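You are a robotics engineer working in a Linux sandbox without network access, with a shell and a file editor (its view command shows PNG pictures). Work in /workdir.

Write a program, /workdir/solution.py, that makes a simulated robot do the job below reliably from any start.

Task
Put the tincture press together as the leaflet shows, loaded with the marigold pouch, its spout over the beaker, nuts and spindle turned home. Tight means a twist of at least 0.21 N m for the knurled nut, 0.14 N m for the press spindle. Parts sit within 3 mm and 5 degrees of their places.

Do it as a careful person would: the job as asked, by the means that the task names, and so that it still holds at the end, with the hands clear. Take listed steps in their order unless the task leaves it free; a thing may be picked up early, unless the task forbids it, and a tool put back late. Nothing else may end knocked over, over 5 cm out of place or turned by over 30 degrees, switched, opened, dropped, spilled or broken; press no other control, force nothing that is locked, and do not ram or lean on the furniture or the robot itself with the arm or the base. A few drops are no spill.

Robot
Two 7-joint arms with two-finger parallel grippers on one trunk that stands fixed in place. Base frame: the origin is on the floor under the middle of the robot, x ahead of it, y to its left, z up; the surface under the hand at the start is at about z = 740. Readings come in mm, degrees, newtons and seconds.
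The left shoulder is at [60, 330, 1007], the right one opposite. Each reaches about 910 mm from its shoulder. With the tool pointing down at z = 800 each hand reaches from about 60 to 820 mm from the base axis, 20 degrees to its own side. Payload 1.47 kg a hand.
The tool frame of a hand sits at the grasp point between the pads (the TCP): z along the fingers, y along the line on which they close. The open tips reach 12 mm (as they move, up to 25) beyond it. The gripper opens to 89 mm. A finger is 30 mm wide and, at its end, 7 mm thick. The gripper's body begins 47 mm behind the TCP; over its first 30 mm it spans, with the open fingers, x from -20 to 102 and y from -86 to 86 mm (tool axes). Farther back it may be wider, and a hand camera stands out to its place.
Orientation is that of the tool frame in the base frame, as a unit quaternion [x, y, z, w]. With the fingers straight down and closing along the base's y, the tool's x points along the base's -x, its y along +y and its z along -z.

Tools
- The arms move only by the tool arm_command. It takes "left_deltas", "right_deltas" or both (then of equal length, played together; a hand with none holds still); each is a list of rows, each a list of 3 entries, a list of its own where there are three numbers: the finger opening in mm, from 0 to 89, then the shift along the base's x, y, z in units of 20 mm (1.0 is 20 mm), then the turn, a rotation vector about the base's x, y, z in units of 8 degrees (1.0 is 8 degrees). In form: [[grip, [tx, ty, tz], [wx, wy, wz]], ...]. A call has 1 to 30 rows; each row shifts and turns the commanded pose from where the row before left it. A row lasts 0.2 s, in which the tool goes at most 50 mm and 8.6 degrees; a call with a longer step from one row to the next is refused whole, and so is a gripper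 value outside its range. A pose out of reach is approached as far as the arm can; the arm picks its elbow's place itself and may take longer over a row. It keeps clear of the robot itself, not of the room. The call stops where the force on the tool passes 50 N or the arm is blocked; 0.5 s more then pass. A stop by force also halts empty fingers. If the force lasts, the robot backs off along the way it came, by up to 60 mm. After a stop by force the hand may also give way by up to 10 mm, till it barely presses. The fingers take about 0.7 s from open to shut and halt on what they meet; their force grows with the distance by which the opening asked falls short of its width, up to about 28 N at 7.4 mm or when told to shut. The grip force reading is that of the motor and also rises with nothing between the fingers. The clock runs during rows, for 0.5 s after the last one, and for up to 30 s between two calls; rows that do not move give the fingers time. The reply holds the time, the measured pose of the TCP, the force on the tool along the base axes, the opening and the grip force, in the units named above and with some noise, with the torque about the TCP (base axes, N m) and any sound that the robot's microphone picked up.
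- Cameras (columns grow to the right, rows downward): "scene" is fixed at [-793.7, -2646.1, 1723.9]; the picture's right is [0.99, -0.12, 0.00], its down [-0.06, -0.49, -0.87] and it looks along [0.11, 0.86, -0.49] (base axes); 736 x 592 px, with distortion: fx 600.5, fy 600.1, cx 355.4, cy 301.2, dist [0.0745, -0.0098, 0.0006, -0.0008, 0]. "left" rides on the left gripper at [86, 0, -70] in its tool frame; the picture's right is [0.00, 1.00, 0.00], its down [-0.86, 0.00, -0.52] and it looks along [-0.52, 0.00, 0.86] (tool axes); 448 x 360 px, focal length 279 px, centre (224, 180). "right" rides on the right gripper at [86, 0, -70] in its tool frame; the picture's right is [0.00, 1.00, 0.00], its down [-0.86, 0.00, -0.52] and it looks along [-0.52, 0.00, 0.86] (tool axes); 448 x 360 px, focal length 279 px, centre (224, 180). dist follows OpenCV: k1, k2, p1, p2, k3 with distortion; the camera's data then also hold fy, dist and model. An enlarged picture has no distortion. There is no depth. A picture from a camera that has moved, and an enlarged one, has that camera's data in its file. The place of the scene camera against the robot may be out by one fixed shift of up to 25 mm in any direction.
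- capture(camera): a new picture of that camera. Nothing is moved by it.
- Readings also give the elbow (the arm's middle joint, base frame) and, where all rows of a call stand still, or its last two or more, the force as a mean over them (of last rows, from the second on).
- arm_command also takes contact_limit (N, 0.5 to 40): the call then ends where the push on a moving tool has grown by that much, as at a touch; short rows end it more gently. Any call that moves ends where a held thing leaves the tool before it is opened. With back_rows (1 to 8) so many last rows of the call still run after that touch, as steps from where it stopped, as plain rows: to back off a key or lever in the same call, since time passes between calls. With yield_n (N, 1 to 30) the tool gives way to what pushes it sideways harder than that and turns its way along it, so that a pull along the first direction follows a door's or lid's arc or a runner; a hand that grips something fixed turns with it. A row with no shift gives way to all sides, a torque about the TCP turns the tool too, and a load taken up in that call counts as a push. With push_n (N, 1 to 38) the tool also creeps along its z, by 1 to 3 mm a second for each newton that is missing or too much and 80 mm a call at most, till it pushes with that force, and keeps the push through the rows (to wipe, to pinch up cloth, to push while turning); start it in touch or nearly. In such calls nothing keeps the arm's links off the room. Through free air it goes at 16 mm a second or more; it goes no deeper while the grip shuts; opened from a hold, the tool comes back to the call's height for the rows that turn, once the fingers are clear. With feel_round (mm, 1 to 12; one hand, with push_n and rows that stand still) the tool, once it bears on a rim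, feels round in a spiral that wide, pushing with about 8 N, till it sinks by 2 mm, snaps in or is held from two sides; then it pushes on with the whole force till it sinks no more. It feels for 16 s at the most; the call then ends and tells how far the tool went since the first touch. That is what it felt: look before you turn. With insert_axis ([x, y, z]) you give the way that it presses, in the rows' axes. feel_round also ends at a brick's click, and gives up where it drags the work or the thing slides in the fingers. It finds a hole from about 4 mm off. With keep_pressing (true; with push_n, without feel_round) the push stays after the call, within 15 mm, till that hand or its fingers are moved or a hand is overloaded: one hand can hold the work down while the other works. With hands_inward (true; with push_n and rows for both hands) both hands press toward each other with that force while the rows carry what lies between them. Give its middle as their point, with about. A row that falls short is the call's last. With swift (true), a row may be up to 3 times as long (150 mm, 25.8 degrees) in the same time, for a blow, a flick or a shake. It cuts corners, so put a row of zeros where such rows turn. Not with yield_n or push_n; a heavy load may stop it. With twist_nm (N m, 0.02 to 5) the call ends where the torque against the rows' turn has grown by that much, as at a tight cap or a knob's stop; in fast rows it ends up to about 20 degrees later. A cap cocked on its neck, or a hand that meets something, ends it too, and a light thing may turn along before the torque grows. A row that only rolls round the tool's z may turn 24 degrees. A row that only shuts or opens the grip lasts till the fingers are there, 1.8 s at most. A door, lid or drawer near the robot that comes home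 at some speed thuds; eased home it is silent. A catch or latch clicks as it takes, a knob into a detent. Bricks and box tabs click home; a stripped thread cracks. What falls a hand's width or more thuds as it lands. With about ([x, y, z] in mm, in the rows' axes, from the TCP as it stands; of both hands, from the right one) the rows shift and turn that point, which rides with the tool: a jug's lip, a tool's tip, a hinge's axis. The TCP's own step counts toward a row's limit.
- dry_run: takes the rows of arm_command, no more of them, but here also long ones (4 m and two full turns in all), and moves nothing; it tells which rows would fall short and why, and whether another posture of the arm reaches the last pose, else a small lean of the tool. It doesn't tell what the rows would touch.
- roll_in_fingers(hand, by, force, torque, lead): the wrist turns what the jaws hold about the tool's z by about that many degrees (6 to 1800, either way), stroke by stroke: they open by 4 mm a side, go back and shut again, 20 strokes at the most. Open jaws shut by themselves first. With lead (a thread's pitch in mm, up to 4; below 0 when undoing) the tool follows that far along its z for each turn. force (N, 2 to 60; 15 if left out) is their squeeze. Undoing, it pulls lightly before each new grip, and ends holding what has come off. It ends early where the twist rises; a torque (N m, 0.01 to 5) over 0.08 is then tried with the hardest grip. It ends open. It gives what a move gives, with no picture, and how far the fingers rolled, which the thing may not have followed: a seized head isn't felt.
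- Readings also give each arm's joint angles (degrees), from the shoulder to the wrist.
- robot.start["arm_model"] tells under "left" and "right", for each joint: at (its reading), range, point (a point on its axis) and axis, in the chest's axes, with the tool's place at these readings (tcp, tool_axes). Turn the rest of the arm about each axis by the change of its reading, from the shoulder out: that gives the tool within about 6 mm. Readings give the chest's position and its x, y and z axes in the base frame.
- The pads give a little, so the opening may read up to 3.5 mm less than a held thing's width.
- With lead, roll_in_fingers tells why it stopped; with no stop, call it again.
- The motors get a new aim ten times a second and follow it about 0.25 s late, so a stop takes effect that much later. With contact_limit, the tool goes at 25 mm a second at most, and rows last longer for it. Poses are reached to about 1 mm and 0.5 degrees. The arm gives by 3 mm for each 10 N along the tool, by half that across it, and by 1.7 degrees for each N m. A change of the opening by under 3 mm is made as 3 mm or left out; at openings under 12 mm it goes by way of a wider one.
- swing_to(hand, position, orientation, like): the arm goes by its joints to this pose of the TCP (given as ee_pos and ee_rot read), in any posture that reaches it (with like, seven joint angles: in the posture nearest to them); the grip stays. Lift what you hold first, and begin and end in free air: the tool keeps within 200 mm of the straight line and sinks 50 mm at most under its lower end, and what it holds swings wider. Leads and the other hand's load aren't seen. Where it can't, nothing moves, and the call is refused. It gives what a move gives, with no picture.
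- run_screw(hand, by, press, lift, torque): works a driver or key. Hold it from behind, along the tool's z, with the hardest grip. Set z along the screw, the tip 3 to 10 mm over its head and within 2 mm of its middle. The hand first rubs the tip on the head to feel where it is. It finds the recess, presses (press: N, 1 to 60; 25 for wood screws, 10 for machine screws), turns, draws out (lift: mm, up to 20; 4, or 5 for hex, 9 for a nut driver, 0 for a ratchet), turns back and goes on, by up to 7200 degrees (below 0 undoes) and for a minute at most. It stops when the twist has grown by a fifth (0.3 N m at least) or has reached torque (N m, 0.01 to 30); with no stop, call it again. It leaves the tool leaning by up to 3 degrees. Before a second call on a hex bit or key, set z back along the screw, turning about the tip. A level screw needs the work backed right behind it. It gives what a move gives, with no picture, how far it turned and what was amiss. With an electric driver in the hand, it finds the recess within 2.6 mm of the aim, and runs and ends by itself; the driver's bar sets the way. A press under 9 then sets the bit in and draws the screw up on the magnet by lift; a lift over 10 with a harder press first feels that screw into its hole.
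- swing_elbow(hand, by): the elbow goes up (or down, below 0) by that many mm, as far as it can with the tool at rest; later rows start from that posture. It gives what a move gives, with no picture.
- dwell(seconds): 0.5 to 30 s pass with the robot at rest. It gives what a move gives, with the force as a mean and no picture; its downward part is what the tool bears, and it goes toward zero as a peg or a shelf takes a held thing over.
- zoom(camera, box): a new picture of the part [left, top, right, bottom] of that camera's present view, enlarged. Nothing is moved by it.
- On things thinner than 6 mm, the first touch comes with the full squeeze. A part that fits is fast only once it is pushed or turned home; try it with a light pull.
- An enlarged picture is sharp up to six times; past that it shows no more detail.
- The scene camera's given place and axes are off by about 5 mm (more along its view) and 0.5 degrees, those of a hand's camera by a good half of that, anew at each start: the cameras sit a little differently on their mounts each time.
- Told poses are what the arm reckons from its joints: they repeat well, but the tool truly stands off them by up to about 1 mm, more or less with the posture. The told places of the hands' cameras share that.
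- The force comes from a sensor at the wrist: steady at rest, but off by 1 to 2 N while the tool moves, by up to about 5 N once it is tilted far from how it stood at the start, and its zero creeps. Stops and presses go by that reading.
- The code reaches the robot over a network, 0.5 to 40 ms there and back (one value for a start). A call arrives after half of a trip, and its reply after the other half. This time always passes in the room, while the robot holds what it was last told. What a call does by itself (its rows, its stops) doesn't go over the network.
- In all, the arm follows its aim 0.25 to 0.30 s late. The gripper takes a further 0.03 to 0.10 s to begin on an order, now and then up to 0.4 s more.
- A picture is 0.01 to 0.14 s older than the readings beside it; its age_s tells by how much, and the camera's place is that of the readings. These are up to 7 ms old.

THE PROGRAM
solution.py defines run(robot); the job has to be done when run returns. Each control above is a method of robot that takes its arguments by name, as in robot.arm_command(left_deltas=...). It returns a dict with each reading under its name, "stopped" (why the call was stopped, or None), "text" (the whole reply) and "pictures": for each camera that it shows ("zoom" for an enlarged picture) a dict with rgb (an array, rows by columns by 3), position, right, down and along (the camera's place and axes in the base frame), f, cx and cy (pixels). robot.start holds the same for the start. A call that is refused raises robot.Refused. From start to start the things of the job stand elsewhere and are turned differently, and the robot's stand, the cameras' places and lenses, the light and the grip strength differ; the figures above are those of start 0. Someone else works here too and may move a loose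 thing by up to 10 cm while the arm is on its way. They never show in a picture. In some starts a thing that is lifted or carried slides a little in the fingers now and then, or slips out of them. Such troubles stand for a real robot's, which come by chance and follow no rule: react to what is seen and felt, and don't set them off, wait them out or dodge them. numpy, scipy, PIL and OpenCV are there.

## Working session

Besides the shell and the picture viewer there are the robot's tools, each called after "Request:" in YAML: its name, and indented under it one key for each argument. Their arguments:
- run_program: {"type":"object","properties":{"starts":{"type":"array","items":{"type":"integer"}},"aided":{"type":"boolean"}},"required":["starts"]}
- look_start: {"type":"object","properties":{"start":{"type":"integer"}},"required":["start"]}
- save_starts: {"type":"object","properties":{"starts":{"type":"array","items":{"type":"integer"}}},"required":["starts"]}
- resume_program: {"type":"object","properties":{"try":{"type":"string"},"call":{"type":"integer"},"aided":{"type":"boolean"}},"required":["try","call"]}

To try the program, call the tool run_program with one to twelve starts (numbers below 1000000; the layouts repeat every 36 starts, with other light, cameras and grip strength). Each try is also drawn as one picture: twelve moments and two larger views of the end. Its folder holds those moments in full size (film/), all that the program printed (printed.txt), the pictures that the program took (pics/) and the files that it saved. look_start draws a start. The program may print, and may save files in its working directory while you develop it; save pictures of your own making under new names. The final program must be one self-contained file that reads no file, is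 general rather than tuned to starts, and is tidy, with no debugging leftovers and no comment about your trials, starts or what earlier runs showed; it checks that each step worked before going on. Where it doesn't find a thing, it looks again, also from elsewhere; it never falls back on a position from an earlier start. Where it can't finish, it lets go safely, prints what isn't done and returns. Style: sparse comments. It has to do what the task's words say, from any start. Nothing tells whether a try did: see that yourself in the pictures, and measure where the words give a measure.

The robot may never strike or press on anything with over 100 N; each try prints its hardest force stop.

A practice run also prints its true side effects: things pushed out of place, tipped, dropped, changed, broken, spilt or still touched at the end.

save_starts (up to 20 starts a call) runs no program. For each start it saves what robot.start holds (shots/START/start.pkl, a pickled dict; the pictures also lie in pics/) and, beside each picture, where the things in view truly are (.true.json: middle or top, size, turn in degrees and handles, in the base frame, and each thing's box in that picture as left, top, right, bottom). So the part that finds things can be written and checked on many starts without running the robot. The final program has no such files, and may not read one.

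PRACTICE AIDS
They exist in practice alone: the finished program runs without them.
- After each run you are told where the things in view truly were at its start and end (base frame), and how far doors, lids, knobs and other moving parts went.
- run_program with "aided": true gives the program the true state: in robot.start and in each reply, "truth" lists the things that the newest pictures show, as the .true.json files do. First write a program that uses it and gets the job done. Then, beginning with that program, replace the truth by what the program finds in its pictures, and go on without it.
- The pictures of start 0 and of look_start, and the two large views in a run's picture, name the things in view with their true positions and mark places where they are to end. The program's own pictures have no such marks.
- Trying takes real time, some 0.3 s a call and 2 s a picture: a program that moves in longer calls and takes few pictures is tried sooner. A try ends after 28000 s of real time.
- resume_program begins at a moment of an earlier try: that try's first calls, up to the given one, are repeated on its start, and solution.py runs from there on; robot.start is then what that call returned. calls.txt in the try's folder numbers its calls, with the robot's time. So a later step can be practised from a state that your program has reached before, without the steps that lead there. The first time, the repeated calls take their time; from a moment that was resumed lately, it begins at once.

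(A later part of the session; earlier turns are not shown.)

Request:
run_program:
  starts: [72,73,75,76,77,78]
  aided: true

```text
start 72: the program ran to its end; ended at 1214 s after 810 calls; force stops 0; side effects: none; picture: runs/029_start72/film.png
truly, at the start (base frame, mm): small beaker middle [364.0, -181.0, 759.0], turned 38.0 degrees; juice pan middle [467.0, 150.0, 750.0], turned 100.0 degrees; drain plate middle [678.0, -18.0, 746.0], turned -45.0 degrees; press basket middle [716.0, 262.0, 771.0], turned 30.0 degrees; marigold pouch middle [698.0, 383.0, 761.0], turned 99.0 degrees; pressing plate middle [621.0, 144.0, 752.0], turned -169.0 degrees; spacer tube middle [588.0, -255.0, 804.0], turned -90.0 degrees; spacer tube middle [588.0, -310.0, 804.0], turned -90.0 degrees; crossbar middle [448.0, -281.0, 752.0], turned -161.0 degrees; handwheel middle [455.0, -390.0, 750.0], turned 27.0 degrees; knurled nut middle [368.0, -119.0, 748.0], turned 78.0 degrees; knurled nut middle [713.0, -344.0, 748.0], turned -61.0 degrees; press spindle middle [588.0, -380.0, 802.0], turned -90.0 degrees; press base middle [526.0, -80.0, 846.0], turned -90.0 degrees
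truly, at the end (base frame, mm): small beaker middle [478.0, -80.0, 773.0], turned 129.0 degrees; juice pan middle [547.0, -80.0, 808.0], turned -90.0 degrees; press basket middle [558.0, -79.0, 833.0], turned -13.0 degrees; marigold pouch middle [559.0, -80.0, 835.0], turned 76.0 degrees; pressing plate middle [558.0, -79.0, 868.0], turned 108.0 degrees; spacer tube middle [558.0, -152.0, 859.0], turned -78.0 degrees; spacer tube middle [559.0, -8.0, 859.0], turned 180.0 degrees; crossbar middle [558.0, -79.0, 927.0], turned -90.0 degrees; handwheel middle [559.0, -79.0, 978.0], turned 4.0 degrees; knurled nut middle [558.0, -8.0, 939.0], turned 57.0 degrees; knurled nut middle [558.0, -152.0, 939.0], turned -13.0 degrees; press spindle middle [558.0, -79.0, 927.0], turned 4.0 degrees

start 73: the program ran to its end; ended at 1333 s after 1129 calls; force stops 0; side effects: press yoke is still touched; picture: runs/029_start73/film.png
truly, at the start (base frame, mm): small beaker middle [348.0, -122.0, 759.0], turned -150.0 degrees; juice pan middle [431.0, 224.0, 750.0], turned 171.0 degrees; drain plate middle [575.0, 252.0, 746.0], turned 139.0 degrees; press basket middle [714.0, 319.0, 771.0], turned 5.0 degrees; marigold pouch middle [531.0, 372.0, 761.0], turned -127.0 degrees; pressing plate middle [625.0, 135.0, 752.0], turned 141.0 degrees; spacer tube middle [588.0, -205.0, 804.0], turned -90.0 degrees; spacer tube middle [588.0, -260.0, 804.0], turned -90.0 degrees; crossbar middle [652.0, -461.0, 752.0], turned 96.0 degrees; handwheel middle [469.0, -267.0, 750.0], turned 157.0 degrees; knurled nut middle [633.0, -272.0, 748.0], turned 154.0 degrees; knurled nut middle [404.0, -20.0, 748.0], turned -82.0 degrees; press spindle middle [588.0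, -330.0, 802.0], turned -90.0 degrees; press base middle [526.0, -30.0, 846.0], turned -90.0 degrees
truly, at the end (base frame, mm): small beaker middle [478.0, -30.0, 773.0], turned -90.0 degrees; juice pan middle [547.0, -30.0, 808.0], turned -90.0 degrees; drain plate middle [559.0, -30.0, 808.0], turned 69.0 degrees; press basket middle [559.0, -30.0, 833.0], turned -25.0 degrees; marigold pouch middle [557.0, -32.0, 835.0], turned -118.0 degrees; pressing plate middle [559.0, -30.0, 868.0], turned 160.0 degrees; spacer tube middle [558.0, -101.0, 859.0], turned -78.0 degrees; spacer tube middle [558.0, 42.0, 859.0], turned -140.0 degrees; crossbar middle [554.0, -31.0, 955.0], turned -86.0 degrees; handwheel middle [469.0, -267.0, 750.0], turned 157.0 degrees; knurled nut middle [404.0, -20.0, 748.0], turned -82.0 degrees; press spindle middle [588.0, -330.0, 802.0], turned -90.0 degrees; press base middle [526.0, -30.0, 846.0], turned -90.0 degrees; leaflet middle [801.0, -4.0, 873.0], turned -90.0 degrees

start 75: the program did not end by itself; ended at 7455 s after 6018 calls; force stops 0; side effects: press nut0 is still touched; picture: runs/029_start75/film.png
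truly, at the start (base frame, mm): small beaker middle [606.0, -188.0, 759.0], turned -94.0 degrees; juice pan middle [584.0, 227.0, 750.0], turned 91.0 degrees; press basket middle [729.0, 165.0, 771.0], turned 117.0 degrees; marigold pouch middle [798.0, 357.0, 761.0], turned -138.0 degrees; pressing plate middle [453.0, 45.0, 752.0], turned -172.0 degrees; spacer tube middle [688.0, -205.0, 804.0], turned -90.0 degrees; spacer tube middle [688.0, -260.0, 804.0], turned -90.0 degrees; crossbar middle [779.0, -230.0, 752.0], turned 56.0 degrees; handwheel middle [829.0, -400.0, 750.0], turned 80.0 degrees; knurled nut middle [549.0, -210.0, 748.0], turned 12.0 degrees; knurled nut middle [429.0, -226.0, 748.0], turned -115.0 degrees; press spindle middle [688.0, -330.0, 802.0], turned -90.0 degrees; press base middle [626.0, -30.0, 846.0], turned -90.0 degrees
truly, at the end (base frame, mm): small beaker middle [578.0, -26.0, 773.0], turned -115.0 degrees; juice pan middle [646.0, -30.0, 808.0], turned -91.0 degrees; press basket middle [659.0, -30.0, 833.0], turned 85.0 degrees; pressing plate middle [659.0, -29.0, 868.0], turned 116.0 degrees; spacer tube middle [660.0, 42.0, 859.0], turned -130.0 degrees; spacer tube middle [656.0, -102.0, 859.0], turned -21.0 degrees; crossbar middle [657.0, -30.0, 927.0], turned 88.0 degrees; handwheel middle [829.0, -400.0, 750.0], turned 80.0 degrees; knurled nut middle [656.0, -102.0, 939.0], turned -111.0 degrees; knurled nut middle [660.0, 42.0, 939.0], turned -140.0 degrees; press spindle middle [688.0, -330.0, 802.0], turned -90.0 degrees; press base middle [626.0, -29.0, 846.0], turned -92.0 degrees; leaflet middle [963.0, -86.0, 873.0], turned -90.0 degrees

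start 76: the program ran to its end; ended at 552 s after 761 calls; force stops 0; side effects: none; picture: runs/029_start76/film.png
truly, at the start (base frame, mm): small beaker middle [607.0, 14.0, 759.0], turned 12.0 degrees; juice pan middle [372.0, 417.0, 750.0], turned -114.0 degrees; drain plate middle [649.0, 544.0, 746.0], turned -3.0 degrees; press basket middle [381.0, 225.0, 771.0], turned 169.0 degrees; marigold pouch middle [537.0, 264.0, 761.0], turned 75.0 degrees; pressing plate middle [326.0, -75.0, 752.0], turned -142.0 degrees; spacer tube middle [538.0, -105.0, 804.0], turned -90.0 degrees; spacer tube middle [538.0, -160.0, 804.0], turned -90.0 degrees; crossbar middle [374.0, -218.0, 752.0], turned 105.0 degrees; handwheel middle [640.0, -113.0, 750.0], turned 101.0 degrees; knurled nut middle [305.0, 92.0, 748.0], turned -68.0 degrees; knurled nut middle [558.0, -62.0, 748.0], turned -94.0 degrees; press spindle middle [538.0, -230.0, 802.0], turned -90.0 degrees; press base middle [476.0, 70.0, 846.0], turned -90.0 degrees
truly, at the end (base frame, mm):

start 77: the program ran to its end; ended at 1465 s after 1056 calls; force stops 0; side effects: none; picture: runs/029_start77/film.png
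truly, at the start (base frame, mm): small beaker middle [541.0, -113.0, 759.0], turned -135.0 degrees; juice pan middle [487.0, 325.0, 750.0], turned -174.0 degrees; drain plate middle [732.0, 176.0, 746.0], turned 134.0 degrees; press basket middle [525.0, 511.0, 771.0], turned 74.0 degrees; marigold pouch middle [631.0, 310.0, 761.0], turned -96.0 degrees; pressing plate middle [412.0, 116.0, 752.0], turned -75.0 degrees; spacer tube middle [638.0, -105.0, 804.0], turned -90.0 degrees; spacer tube middle [638.0, -160.0, 804.0], turned -90.0 degrees; crossbar middle [558.0, -356.0, 752.0], turned -2.0 degrees; handwheel middle [515.0, -255.0, 750.0], turned 123.0 degrees; knurled nut middle [682.0, -100.0, 748.0], turned -53.0 degrees; knurled nut middle [443.0, -90.0, 748.0], turned 10.0 degrees; press spindle middle [638.0, -230.0, 802.0], turned -90.0 degrees; press base middle [576.0, 70.0, 846.0], turned -90.0 degrees; yarrow jar middle [941.0, -357.0, 805.0], turned -82.0 degrees
truly, at the end (base frame, mm): small beaker middle [528.0, 70.0, 773.0], turned -75.0 degrees; juice pan middle [597.0, 70.0, 808.0], turned -90.0 degrees; press basket middle [608.0, 68.0, 833.0], turned 4.0 degrees; pressing plate middle [609.0, 69.0, 868.0], turned -65.0 degrees; spacer tube middle [608.0, 141.0, 859.0], turned -114.0 degrees; spacer tube middle [608.0, -2.0, 859.0], turned -116.0 degrees; crossbar middle [608.0, 69.0, 927.0], turned -90.0 degrees; handwheel middle [608.0, 69.0, 978.0], turned 157.0 degrees; knurled nut middle [608.0, -2.0, 939.0], turned -71.0 degrees; knurled nut middle [608.0, 142.0, 939.0], turned 22.0 degrees; press spindle middle [608.0, 69.0, 927.0], turned -109.0 degrees

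start 78: the program ran to its end; ended at 1829 s after 2010 calls; force stops 0; side effects: none; picture: runs/029_start78/film.png
truly, at the start (base frame, mm): small beaker middle [369.0, -271.0, 759.0], turned -169.0 degrees; juice pan middle [392.0, 190.0, 750.0], turned 60.0 degrees; drain plate middle [661.0, 109.0, 746.0], turned 9.0 degrees; press basket middle [756.0, 264.0, 771.0], turned 44.0 degrees; marigold pouch middle [590.0, 192.0, 761.0], turned 16.0 degrees; pressing plate middle [327.0, 33.0, 752.0], turned 125.0 degrees; spacer tube middle [588.0, -205.0, 804.0], turned -90.0 degrees; spacer tube middle [588.0, -260.0, 804.0], turned -90.0 degrees; crossbar middle [655.0, -320.0, 752.0], turned -77.0 degrees; handwheel middle [424.0, -400.0, 750.0], turned 26.0 degrees; knurled nut middle [358.0, -155.0, 748.0], turned 94.0 degrees; knurled nut middle [537.0, -214.0, 748.0], turned 75.0 degrees; press spindle middle [588.0, -330.0, 802.0], turned -90.0 degrees; press base middle [526.0, -30.0, 846.0], turned -90.0 degrees
truly, at the end (base frame, mm): small beaker middle [478.0, -29.0, 773.0], turned -179.0 degrees; juice pan middle [547.0, -30.0, 808.0], turned -90.0 degrees; press basket middle [559.0, -29.0, 833.0], turned 4.0 degrees; pressing plate middle [559.0, -28.0, 868.0], turned 125.0 degrees; spacer tube middle [558.0, -102.0, 859.0], turned -76.0 degrees; spacer tube middle [558.0, 42.0, 859.0], turned -141.0 degrees; crossbar middle [558.0, -30.0, 927.0], turned -90.0 degrees; handwheel middle [424.0, -400.0, 750.0], turned 26.0 degrees; knurled nut middle [558.0, 42.0, 939.0], turned 100.0 degrees; knurled nut middle [558.0, -102.0, 939.0], turned 85.0 degrees; press spindle middle [559.0, -28.0, 938.0], turned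 -79.0 degrees
```

```bash
cd /workdir; for s in 72 73 75 76 77 78; do echo "== $s"; grep -E "TROUBLE|FAIL|Error|SOUND|STOP|REACH|DRY|done" runs/029_start$s/log.txt | cut -c1-200 | awk '{k=$4 $5 $6 $7 $8; if (c[k]++<3) print}' | head -14; done
```

```text
== 72
[527 702s rt1222] STOP stopped in row 30 (right hand): the torque grew by the amount asked; the commanded pose is now the measured on
[535 712s rt1265] STOP stopped in row 4 (right hand): the torque grew by the amount asked; the commanded pose is now the measured one
[657 953s rt1863] STOP stopped in row 29 (right hand): the torque grew by the amount asked; the commanded pose is now the measured on
[667 967s rt1925] STOP stopped in row 11 (right hand): the torque grew by the amount asked; the commanded pose is now the measured on
[758 1154s rt2397] STOP stopped in row 23 (right hand): the torque grew by the amount asked; the commanded pose is now the measured on
[810 1214s rt2509] done
== 73
[492 546s rt963] TROUBLE Trouble('the crossbar did not go down to its seat') [('crossbar', [555.0, -31.0, 955.0], 7)]
[619 702s rt1372] TROUBLE Trouble('the crossbar did not go down to its seat') [('crossbar', [554.0, -31.0, 955.0], 7)]
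[746 859s rt1734] TROUBLE Trouble('the crossbar did not go down to its seat') [('crossbar', [554.0, -31.0, 955.0], 7)]
[1129 1333s rt2938] FAIL Traceback (most recent call last):
[1129 1333s rt2938] done
== 75
[527 710s rt1247] STOP stopped in row 20 (left hand): the torque grew by the amount asked; the commanded pose is now the measured one
[537 723s rt1307] STOP stopped in row 6 (left hand): the torque grew by the amount asked; the commanded pose is now the measured one
[651 960s rt1855] STOP stopped in row 10 (right hand): the torque grew by the amount asked; the commanded pose is now the measured on
[664 977s rt1927] STOP stopped in row 6 (right hand): the torque grew by the amount asked; the commanded pose is now the measured one
[698 1017s rt2097] STOP stopped in row 12 (right hand): the torque grew by the amount asked; the commanded pose is now the measured on
[734 1061s rt2277] STOP stopped in row 11 (right hand): the torque grew by the amount asked; the commanded pose is now the measured on
[767 1100s rt2450] STOP stopped in row 13 (right hand): the torque grew by the amount asked; the commanded pose is now the measured on
[804 1152s rt2654] STOP stopped in row 11 (right hand): the torque grew by the amount asked; the commanded pose is now the measured on
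[839 1195s rt2820] STOP stopped in row 12 (right hand): the torque grew by the amount asked; the commanded pose is now the measured on
[876 1239s rt2988] STOP stopped in row 11 (right hand): the torque grew by the amount asked; the commanded pose is now the measured on
[978 1364s rt3525] STOP stopped in row 12 (right hand): the torque grew by the amount asked; the commanded pose is now the measured on
[1013 1406s rt3729] STOP stopped in row 10 (right hand): the torque grew by the amount asked; the commanded pose is now the measured on
[1086 1500s rt4131] STOP stopped in row 10 (right hand): the torque grew by the amount asked; the commanded pose is now the measured on
[1124 1544s rt4331] STOP stopped in row 9 (right hand): the torque grew by the amount asked; the commanded pose is now the measured one
== 76
[201 210s rt289] STOP stopped in row 5 (left hand): the held thing left the tool; the commanded pose is now the measured one
[201 210s rt289] TROUBLE Lost('the drain plate slipped from the fingers') [('drain plate', [648.0, 544.0, 791.0], 0)]
[337 286s rt397] TROUBLE Lost('the drain plate is not where it was') [('drain plate', [648.0, 544.0, 791.0], 0)]
[412 338s rt464] TROUBLE Lost('the drain plate is not where it was') [('drain plate', [648.0, 544.0, 791.0], 0)]
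[547 417s rt574] TROUBLE Lost('the drain plate is not where it was') [('drain plate', [648.0, 544.0, 791.0], 0)]
[761 552s rt717] FAIL Traceback (most recent call last):
[761 552s rt717] done
== 77
[396 444s rt597] STOP stopped in row 10 (right hand): the held thing left the tool; the commanded pose is now the measured one
[396 444s rt597] TROUBLE Lost('the crossbar slipped from the fingers') [('crossbar', [557.0, -359.0, 752.0], 0)]
[637 804s rt1380] STOP stopped in row 11 (left hand): the torque grew by the amount asked; the commanded pose is now the measured one
[664 836s rt1499] STOP stopped in row 8 (left hand): the torque grew by the amount asked; the commanded pose is now the measured one
[706 883s rt1612] TROUBLE Lost('the knurled nut is not where it was') [('knurled nut', [732.0, -72.0, 748.0], 0), ('knurled nut', [608.0, 142.0, 939.0], 0)]
[872 1154s rt2193] STOP stopped in row 28 (right hand): the torque grew by the amount asked; the commanded pose is now the measured on
[885 1170s rt2273] STOP stopped in row 2 (right hand): the torque grew by the amount asked; the commanded pose is now the measured one
[998 1394s rt2890] STOP stopped in row 27 (left hand): the torque grew by the amount asked; the commanded pose is now the measured one
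[1056 1465s rt3006] done
== 78
[263 274s rt377] TROUBLE Lost('the marigold pouch is not where it was') [('marigold pouch', [655.0, 118.0, 761.0], 0)]
[596 636s rt920] TROUBLE Trouble('the crossbar did not go down to its seat') [('crossbar', [559.0, -29.0, 963.0], 0)]
[719 774s rt1269] TROUBLE Trouble('the crossbar did not go down to its seat') [('crossbar', [556.0, -31.0, 955.0], 7)]
[869 1050s rt1814] STOP stopped in row 10 (left hand): the torque grew by the amount asked; the commanded pose is now the measured one
[905 1092s rt1965] STOP stopped in row 10 (left hand): the torque grew by the amount asked; the commanded pose is now the measured one
[1021 1334s rt2567] STOP stopped in row 30 (right hand): the torque grew by the amount asked; the commanded pose is now the measured on
[1031 1347s rt2620] STOP stopped in row 9 (right hand): the torque grew by the amount asked; the commanded pose is now the measured one
[1048 1369s rt2696] STOP stopped in row 14 (right hand): the torque grew by the amount asked; the commanded pose is now the measured on
[1087 1410s rt2762] TROUBLE Lost('the press spindle does not sit in its place') [('press spindle', [559.0, -28.0, 938.0], 7)]
[1271 1497s rt2839] TROUBLE Lost('no press spindle was found') [('press spindle', [559.0, -28.0, 938.0], 7)]
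[1455 1577s rt2913] TROUBLE Lost('no press spindle was found') [('press spindle', [559.0, -28.0, 938.0], 7)]
[1640 1662s rt2990] TROUBLE Lost('no press spindle was found') [('press spindle', [559.0, -28.0, 938.0], 7)]
[2010 1829s rt3150] FAIL Traceback (most recent call last):
[2010 1829s rt3150] done
```

```bash
cd /workdir; grep -v -E "spotted|  turn|hover|\] low|grip " runs/029_start72/log.txt | sed -E 's/ +/ /g; s/ rt[0-9]+//' | cut -c1-150 | head -150
```

```text
[90 52s] calibrated right 0.86 [ 0.51 2.27 1.24 0.43 -0.17 -0.2 ] [556.5 -78.96 740.53] -0.05
[103 70s] calibrated left 0.86 [-0.86 -3.71 5.2 -0.19 0.58 -0.01] [557.78 -79.51 741.93] 0.14
[103 70s] PLAN beaker direct 6.5 left [-90. -0. -0.] [ 0.14 -0. 0. ] [ 363.21 -182.29 740. ] [477.48 -79.7 755.93]
[110 90s] frame 0.72 [-0.16 0.38 0.27 0. 0. 0.08]
[113 92s] seat 0.78 [-0.03 -0.15 -1.65 0. 0. 0.11] [477.3 -79.58 754.55] ERR [31.6 0.9 0.5] yaw 90.3 tilt 0/0.0 true [526. -80. 740.]
[125 110s] load beaker 0.57 0.57 [-0.23 0.45 0.11 -0.24 0.28 -0. ] ERR [1.2 1. 1.4] yaw 38.0 tilt 0/0.4 true [ 363. -181. 785.]
[128 114s] still 0.67 [-0.07 -0.13 0. 0. 0. -0.58]
[129 114s] load beaker 0.65 0.65 [ 0.51 0.35 -0.03 -0.12 -0.11 -0. ] ERR [-0.2 0.8 0.8] yaw 129.0 tilt 1/0.2 true [428. -80. 969.]
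[134 125s] load beaker 0.62 0.62 [-0.58 -0.16 0.21 -0.16 -0. 0. ] ERR [-0.8 0.9 1.5] yaw 129.0 tilt 0/0.1 true [477. -80. 782.]
[138 129s] entry [ 0.11 -0.59 0.33 -0.07 -0.05 0.02] ERR [-0.6 0.8 0.9] yaw 129.0 tilt 0/0.1 true [478. -81. 763.]
[139 132s] down True 0.63 [0. 0.1 0.6] [-0.29 -0.49]
[142 134s] LEFT beaker 0.82 [-0.11 -0.16 0. 0. 0. 0. ] ERR [-0.8 0.3 0.5] yaw 129.0 tilt 0/0.0 true [478. -80. 754.]
[142 134s] PLAN juice pan direct 10.58 right [99.54 -0. 0. ] [-89.78 -0. 0. ] [454.5 148.11 740. ] [557.62 -79.13 800.2 ]
[150 142s] frame 0.62 [-0.64 -0.49 -0.38 0. 0. -0.5 ]
[154 144s] seat 0.68 [ 0.25 0.56 -0.67 0. 0. 0.4 ] [557.23 -79.06 799.15] 
[166 160s] load juice pan 0.66 0.57 [-1.55 1. 0.12 -0.14 -0.14 1.76] ERR [-0.3 0.5 0.2] yaw 1.2 tilt 0/0.1 true [453.9 147.2 785. ]
[170 168s] still 0.65 [-0.11 0.12 0. 0. 0. 0.17]
[171 168s] load juice pan 0.65 0.6 [-0.22 0.06 -0.01 -0.03 -0.26 -1.04] ERR [0. 0.7 1.1] yaw 0.3 tilt 0/0.5 true [559.3 -29.2 977. ]
[175 172s] entry [ 0.09 0.29 -0.37 0.01 0.26 -0.04] ERR [0. 1.2 1.2] yaw 0.1 tilt 0/0.3 true [557.3 -80. 956. ]
[176 175s] down True 149.7 [-1.4 -0.1 0.8] [0.15 0.24]
[177 176s] stall 149.7 [-0.77 -0.5 1.26] [ 0.13 -0.01 0.07]
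[180 186s] down True -0.31 [-0.1 0. 1.1] [-0.45 0.06]
[183 188s] LEFT juice pan 0.78 [ 0.36 -0.43 -0. 0. 0. -0.36] ERR [0.3 0.5 1.2] yaw -0.2 tilt 0/0.0 true [557.3 -80. 798. ]
[183 188s] PLAN drain plate direct 35.3 right [50. 5. 0.] [49.75 5. 0. ] [677.61 -17.25 740. ] [557.59 -79.49 803.15]
[188 195s] frame 0.53 [-0.21 0.11 0.04 0. 0. 0.17]
[191 197s] seat 0.84 [-0.37 -0.13 -0.42 0. 0. -0.03] [557.01 -79.5 802.78] ERR [-0.3 0.5 0.8] yaw -0.1 tilt 0/0.0 true [557.3 -80. 798. ]
[201 210s] load drain plate 0.89 0.89 [-0.14 1.04 -0.21 0.11 -0.26 0. ] ERR [-1.5 0.4 0.6] yaw -45.0 tilt 0/0.3 true [677. -17. 786.]
[204 212s] still 0.55 [ 0.11 0.2 0. 0. 0. -0.05]
[205 212s] load drain plate 0.9 0.9 [ 0.25 0.02 -0.47 0.09 -0.31 0. ] ERR [-1.4 0.6 1.4] yaw -45.0 tilt 0/0.3 true [ 526. -119. 969.]
[210 221s] load drain plate 0.89 0.89 [-0.42 0.24 0.26 0.07 0.31 -0. ] ERR [-1.4 0.3 0.5] yaw -45.0 tilt 0/0.2 true [558. -80. 835.]
[212 223s] entry [ 0.29 0.2 -0.17 0.05 0.18 0.04] ERR [-1.9 -0.1 0.6] yaw -45.0 tilt 0/0.2 true [559. -79. 815.]
[213 226s] down True 5.43 [0.1 0.1 0.2] [-0.06 0.15]
[214 227s] stall 3.83 [-0.48 -0.18 1.26] [ 0.02 -0.01 0. ]
[216 230s] down True -0.17 [0. 0. 0.7] [0.14 0.15]
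[219 232s] LEFT drain plate 0.93 [ 0.77 -0.15 -0. 0. 0. 0. ] ERR [-1.4 -0. 0.8] yaw -46.0 tilt 0/0.0 true [559. -79. 802.]
[219 232s] PLAN press basket direct 9.34 left [-10. 5. 0.] [-50.1 5. 0. ] [715.87 262.2 740. ] [557.62 -79. 802.78]
[226 240s] frame 0.42 [-2.59 -0.03 -0.22 0. 0. -2.96]
[229 242s] seat 0.91 [ 2.65 -2.69 -0.23 0. 0. 0. ] [558.83 -78.97 802.33] ERR [-0.2 0. 0.3] yaw -46.0 tilt 0/0.0 true [559. -79. 802.]
[239 256s] load press basket 0.84 0.84 [ 0.43 0.66 0.24 -0.15 0.02 -0. ] ERR [0.8 1. 0.9] yaw 30.0 tilt 0/0.1 true [716. 262. 785.]
[242 260s] still 0.46 [-0.14 -0.43 0. 0. 0. -0.06]
[243 260s] load press basket 0.8 0.8 [-0.43 -0.24 0.16 -0.12 -0.1 -0. ] ERR [0.3 0.9 0.7] yaw -13.0 tilt 0/0.3 true [528. -40. 970.]
[247 268s] load press basket 0.74 0.74 [ 0.69 0.1 -0.17 -0.03 -0.33 0. ] ERR [ 1.3 -0.5 1.6] yaw -13.0 tilt 0/0.5 true [558. -79. 837.]
[251 271s] entry [ 0.54 0.78 -0.01 0.11 -0.07 -0.05] ERR [0.8 0.1 1.3] yaw -13.0 tilt 0/0.1 true [559. -79. 818.]
[252 275s] down True 0.59 [ 0.3 -0.7 1.5] [ 0.09 -0.38]
[255 278s] LEFT press basket 0.71 [-0.13 -0.41 -0. 0. 0. -0. ] ERR [ 0.4 -0.1 0.3] yaw -13.0 tilt 0/0.0 true [558. -79. 802.]
[255 278s] PLAN marigold pouch direct 15.61 left [-30. 5. 0.] [-53.06 5. 0. ] [698.33 383.6 740. ] [558.42 -79.11 836.33]
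[260 280s] frame 0.48 [ 0.16 -0.43 0.04 0. 0. -0.06]
[263 282s] seat 0.76 [-0.75 -0. 0.42 0. 0. -0. ] [558.1 -78.95 836.79] ERR [0.1 0. 0.8] yaw -13.0 tilt 0/0.0 true [558. -79. 802.]
[273 296s] load marigold pouch 0.6 0.51 [-0.17 1.1 -0.05 -0.02 -0.07 -0. ] ERR [-1.1 2.1 -0.1] yaw 99.0 tilt 0/0.2 true [698. 384. 785.]
[276 300s] still 0.52 [ 0.32 -0.13 0. 0. 0. 0.6 ]
[277 300s] load marigold pouch 0.56 0.43 [ 0.37 -0.04 -0.07 -0.03 -0.06 0. ] ERR [-0.9 1.6 -0.5] yaw 76.0 tilt 0/0.1 true [529. -41. 972.]
[281 306s] load marigold pouch 0.6 0.62 [ 0.18 0.03 -0.07 0.01 -0.04 0. ] ERR [ 0.3 1.5 -0.5] yaw 76.0 tilt 0/0.1 true [558. -81. 890.]
[283 308s] entry [ 0.13 -0.37 0. 0.06 0.01 -0. ] ERR [-0.1 1.7 -0.2] yaw 76.0 tilt 0/0.1 true [558. -81. 870.]
[284 313s] down True 0.6 [ 0.1 -0.2 0.9] [ 0.18 -0.43]
[287 315s] LEFT marigold pouch 0.75 [ 0.82 0.68 0. 0. 0. -0. ] ERR [0.1 0.8 0.8] yaw 76.0 tilt 0/0.0 true [559. -80. 814.]
[287 315s] PLAN pressing plate direct 17.35 left [30. 5. 0.] [-53.12 5. 0. ] [621.11 144.49 740. ] [558.55 -79.55 856.37]
[292 318s] frame 0.48 [0.45 0.16 0.06 0. 0. 0.2 ]
[295 319s] seat 0.79 [-0.81 -0.14 0.45 0. 0. 0. ] [558.41 -78.84 856.88] ERR [0.4 0.2 0.9] yaw -13.0 tilt 0/0.0 true [558. -79. 802.]
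[305 333s] load pressing plate 0.8 0.8 [0.06 0.8 0.05 0.01 0.02 0. ] ERR [-0.1 0.5 1.1] yaw -168.0 tilt 0/0.2 true [621. 145. 785.]
[308 338s] still 0.51 [ 0.38 -0.3 0. 0. 0. 0.5 ]
[309 338s] load pressing plate 0.72 0.68 [-0.53 -0.37 -0.08 -0.05 -0.07 -0. ] ERR [0.6 0.9 1.1] yaw 109.0 tilt 0/0.2 true [527. -40. 971.]
[313 344s] load pressing plate 0.71 0.63 [ 0.48 -0.08 0.12 -0.01 -0.14 -0. ] ERR [0.6 0.9 1.7] yaw 109.0 tilt 0/0.1 true [558. -80. 888.]
[315 345s] entry [-0.22 0.04 0.54 0.19 -0.05 0.06] ERR [0.3 0.4 1.4] yaw 109.0 tilt 0/0.2 true [558. -79. 869.]
[316 349s] down True 0.44 [0.5 0. 1.1] [-0.1 -0. ]
[319 351s] LEFT pressing plate 0.78 [-0.52 -0.18 0. 0. 0. -0. ] ERR [-0. 0.5 0.9] yaw 109.0 tilt 0/0.0 true [558. -79. 856.]
[319 351s] PLAN spacer tube direct 14.55 right [90. 15. 0.] [-2.93 15. 0. ] [ 586.84 -309.08 748. ] [558.45 -7.93 804.74]
[323 359s] MISS [-1.03 -0.48 -1.23] [-0.12 -0.28 0.26]
[326 360s] frame 0.67 [ 1.8 0.58 -0.1 0. 0. 3.04]
[329 362s] seat 0.72 [ 0.03 0.03 -0.52 0. 0. -0. ] [556.48 -7.32 804.12] 
[341 377s] load spacer tube 0.7 0.6 [ 0.25 1.07 0.01 -0.6 -0.18 0. ] ERR [-0. -0. 0.3] yaw -90.0 tilt 1/0.7 true [ 587. -310. 804.]
[344 382s] still 0.63 [-0.04 0.22 0. 0. 0. -0.02]
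[345 382s] load spacer tube 0.73 0.73 [-2.05 -0.28 0.08 0.1 0.02 0. ] ERR [-1.8 0.2 0.3] yaw -180.0 tilt 0/0.4 true [507. -9. 977.]
[350 387s] entry [ 0.23 0.35 0.14 -0.3 -0.11 0.15] ERR [-2.3 1. 0.7] yaw -180.0 tilt 0/0.3 true [559. -8. 957.]
[352 395s] down True 36.04 [-0.2 -0.2 -0.2] [-0.17 0.35]
[353 396s] stall 35.24 [-0.26 -0.12 -0.07] [0.04 0.02 0. ]
[354 399s] down True 1.74 [-0.2 -0.1 0.2] [-0.17 0.25]
[356 402s] MISS [ 0.6 -0.2 -1.7] [ 0.05 -0.11 0.47]
[357 402s] LEFT spacer tube 0.65 [ 0.73 0.48 -0. 0. 0. 0. ] ERR [-1.8 1.2 1.1] yaw -180.0 tilt 0/0.0 true [559. -8. 803.]
[357 402s] PLAN spacer tube direct 14.06 right [70. 15. 0.] [80.11 15. 0. ] [ 586.68 -254.22 748. ] [ 556.73 -151.35 804.64]
[362 406s] frame 0.62 [ 0.17 -0.01 0.07 0. 0. 0.01]
[365 408s] seat 0.74 [-0.38 0.03 -0.18 0. 0. -0. ] [ 556.53 -151.32 804.53] 
[375 420s] load spacer tube 0.8 0.79 [ 0.7 1.21 -0.14 -0.45 0.2 -0. ] ERR [-1.2 -0.2 1.3] yaw -89.0 tilt 1/0.7 true [ 588. -255. 803.]
[378 422s] still 0.49 [-0.19 0.51 0. 0. 0. -0.93]
[379 422s] load spacer tube 0.74 0.71 [-0.04 -0.06 0.07 -0.02 -0.12 0. ] ERR [-0.8 -0.2 0.2] yaw -78.0 tilt 0/0.4 true [ 549. -200. 978.]
[384 426s] entry [-0.4 -0.59 -0.71 -0.31 -0.24 0.16] ERR [-1. 0.2 0.2] yaw -78.0 tilt 0/0.4 true [ 558. -152. 957.]
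[386 437s] down True -0.61 [ 0. -0.5 1.6] [ 0.61 -0.09]
[389 439s] LEFT spacer tube 0.78 [-0.28 -0.32 -0. 0. 0. 0. ] ERR [-1.2 0.3 1.5] yaw -78.0 tilt 0/0.0 true [ 558. -152. 803.]
[389 439s] PLAN crossbar direct 8.94 right [18.73 -0. 0. ] [90.12 -0. 0. ] [ 446.83 -280.1 740. ] [556.76 -79.36 916.71]
[395 442s] frame 0.57 [-0.57 0.22 -0.21 0. 0. 0.27]
[399 443s] seat 0.69 [ 0.54 -0.66 -0.87 0. 0. -0.39] [556.73 -79.79 915.63] 
[409 456s] load crossbar 0.83 0.83 [0.05 1.16 0.13 0.02 0.07 0.07] ERR [-1.6 0.2 0.2] yaw -0.0 tilt 0/0.1 true [ 447. -280. 785.]
[412 460s] still 0.53 [-5.77 1.29 0. 0. 0. 3.24]
[413 460s] load crossbar 0.84 0.84 [ 1.26 0.15 -0.02 0.01 -0.07 -0.08] ERR [-1.2 -0.2 1.1] yaw -0.2 tilt 0/0.6 true [ 558. -128. 976.]
[419 466s] entry [0.35 0.58 0.16 0. 0.03 0.31] ERR [-0.9 -0.2 1.2] yaw 0.3 tilt 0/0.0 true [558. -79. 956.]
[420 471s] down True 0.26 [-0.3 0.2 0.5] [0.45 0.05]
[423 473s] LEFT crossbar 0.74 [0.47 0.73 0. 0. 0. 0.18] ERR [-0.8 -0.1 0.6] yaw 0.2 tilt 0/0.0 true [558. -79. 915.]
[423 473s] PLAN knurled nut direct 8.58 left [-40. -0. 0.] [-49.61 0. 0. ] [ 366.93 -118.71 740. ] [555.7 -7.13 940. ]
[430 482s] frame 0.5 [-1.54 -0.07 -0.09 0. 0. -3.07]
[433 484s] seat 0.63 [-0.1 0.13 -0.74 0. 0. -0. ] [557.92 -7.16 939.17] 
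[443 496s] load knurled nut 0.69 0.69 [-0.14 0.22 0.13 -0.07 0.17 0. ] ERR [-0.7 0.7 0.8] yaw 78.0 tilt 0/0.3 true [ 369. -119. 785.]
[446 498s] still 0.48 [ 0.46 -0.4 0. 0. 0. 0.21]
[447 498s] load knurled nut 0.7 0.7 [ 0.42 0. 0.03 -0.07 -0.01 0. ] ERR [0.3 1.1 1.5] yaw 66.0 tilt 0/0.2 true [528. 31. 976.]
[451 502s] entry [ 0.02 -0.19 -0.74 0.53 0.1 -0.29] ERR [-0.2 0.7 1.3] yaw 66.0 tilt 0/0.5 true [558. -8. 955.]
[452 505s] down True -0.04 [ 0. 0.3 -1. ] [-0.14 0.07]
[455 507s] LEFT knurled nut 0.6 [-0.01 -0.26 0. 0. 0. 0. ] ERR [-0.3 0.7 1.2] yaw 66.0 tilt 0/0.0 true [558. -8. 938.]
[461 516s] SCREW right [130. -0. 0.] 210 0.68 [557.12 -7.76 939.17] ERR [-0.9 0.2 1.2] yaw 66.0 tilt 0/0.0 true [558. -8. 938.]
[527 702s] STOP stopped in row 30 (right hand): the torque grew by the amount asked; the commanded pose is now the measured on
[535 712s] STOP stopped in row 4 (right hand): the torque grew by the amount asked; the commanded pose is now the measured one
[557 736s] PLAN knurled nut direct 13.63 right [-30. 5. 0.] [27.32 5. 0. ] [ 712.37 -343.4 740. ] [ 551.27 -151.14 939.91]
[562 739s] frame 0.6 [1.36 0.32 0.16 0. 0. 3.08]
[565 740s] seat 0.72 [ 0.04 -0.11 -0.27 0. 0. 0. ] [ 556.57 -151.06 939.8 ] 
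[575 753s] load knurled nut 0.66 0.66 [-0.33 0.21 0.02 0.03 -0.06 -0. ] ERR [-1.8 1. 0.9] yaw -61.0 tilt 0/0.2 true [ 713. -344. 785.]
[578 756s] still 0.56 [-0.05 -0.41 0. 0. 0. 0.22]
[579 756s] load knurled nut 0.79 0.79 [ 0.92 0.54 0.07 0.07 -0.03 0. ] ERR [-1.5 0.6 1.1] yaw -1.0 tilt 1/0.2 true [ 515. -176. 977.]
[583 759s] entry [-0.04 0.4 0.23 -0.2 -0.11 -0.01] ERR [-1.7 0.3 0.9] yaw -1.0 tilt 0/0.2 true [ 558. -151. 957.]
[584 763s] down True -0.38 [ 0.3 -0.4 0.8] [-0.3 -0.49]
[587 765s] LEFT knurled nut 0.69 [-0.07 -0.09 0. 0. 0. 0. ] ERR [-1.4 0.8 1.8] yaw -1.0 tilt 0/0.0 true [ 558. -152. 938.]
[591 769s] SCREW right [120. -0. 0.] 210 0.63 [ 556.86 -151.39 939.8 ] ERR [-1.1 0.6 1.8] yaw -1.0 tilt 0/0.0 true [ 558. -152. 938.]
[657 953s] STOP stopped in row 29 (right hand): the torque grew by the amount asked; the commanded pose is now the measured on
[667 967s] STOP stopped in row 11 (right hand): the torque grew by the amount asked; the commanded pose is now the measured on
[677 978s] PLAN press spindle direct 6.42 right [-10. -0. 0.] [70.2 -0. 0. ] [ 587.01 -379.33 744. ] [557.04 -78.89 881.7 ]
[682 980s] frame 0.59 [ 0.15 0.2 -0.03 0. 0. 0.04]
[685 982s] seat 0.89 [-0.35 0.03 -0.66 0. 0. -0.12] [556.84 -78.66 881. ] ERR [-1.2 0.3 0. ] yaw 0.1 tilt 0/0.0 true [558. -79. 915.]
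[695 994s] load press spindle 0.42 0.39 [-0.9 0.2 -0.05 0.11 0.14 0. ] ERR [-3.1 1. 0.6] yaw -90.0 tilt 0/0.3 true [ 588. -380. 789.]
[698 999s] still 0.54 [-3.26 -0.2 0. 0. 0. 2.55]
[699 999s] load press spindle 0.48 0.48 [ 1.64 0.6 -0.09 0.07 0.06 -0. ] ERR [-1.4 -0.6 0.7] yaw -10.0 tilt 0/0.1 true [ 541. -123. 970.]
[703 1001s] load press spindle 0.45 0.44 [ 0.02 0.52 -0.01 0.02 0.08 -0. ] ERR [-1.4 -0.5 0.4] yaw -10.0 tilt 0/0.2 true [558. -78. 964.]
[705 1003s] entry [-0.21 0.43 -0.12 -0.03 0.16 0.25] ERR [-1.6 -0.7 0.9] yaw -10.0 tilt 0/0.2 true [558. -78. 943.]
[706 1009s] down True 0.18 [-0.1 -0.8 1.1] [-0.52 -1.85]
[709 1011s] LEFT press spindle 0.5 [-0.42 -0.28 0. 0. 0. 0. ] ERR [-1. -0.2 0. ] yaw -7.0 tilt 0/0.0 true [558. -79. 881.]
[713 1014s] SCREW right [120. -0. 0.] 210 0.45 [557.39 -79.69 881. ] ERR [-0.6 -0.7 0. ] yaw -7.0 tilt 0/0.0 true [558. -79. 881.]
[758 1154s] STOP stopped in row 23 (right hand): the torque grew by the amount asked; the commanded pose is now the measured on
[778 1178s] HEAD 0.54 94.55 ERR [-1.2 0.5 1.8] yaw 4.0 tilt 0/0.0 true [558. -79. 869.]
[778 1178s] PLAN handwheel direct 13.18 right [27.29 -0. 0. ] [ 4.55 -0. 0. ] [ 458.53 -388.95 740. ] [556.74 -78.3 969.86]
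[783 1183s] frame 0.59 [ 0.4 -0.14 -0.39 0. 0. -0.39]
[786 1184s] seat 0.62 [ 0.3 0.59 -0.56 0. 0. -0.38] [556.52 -78.19 968.9 ] 
[796 1197s] load handwheel 0.77 0.77 [-0.23 1.04 0.1 0.04 0.03 -0.02] ERR [-2.2 0.8 -0.4] yaw 0.4 tilt 0/0.2 true [ 455. -390. 786.]
[799 1201s] still 0.57 [-0.11 -0.12 0. 0. 0. 0.01]
[800 1201s] load handwheel 0.76 0.77 [-0.29 -0.5 0.12 -0.04 -0.03 0.01] ERR [-1.9 0.4 0.2] yaw 0.0 tilt 0/0.2 true [ 508. -82. 1010.]
[804 1204s] entry [-0.14 -0.24 0.18 -0.12 -0.11 0.22] ERR [-2.6 0.6 0.1] yaw 0.0 tilt 0/0.2 true [559. -79. 990.]
[805 1208s] down True -0.82 [-0.2 0. 1.1] [ 0.17 -0.35]
[808 1210s] LEFT handwheel 0.78 [ 0.68 0.02 0. 0. 0. -0.03] ERR [-1.8 0.9 0.9] yaw -0.2 tilt 0/0.0 true [559. -79. 968.]
[810 1214s] done
```

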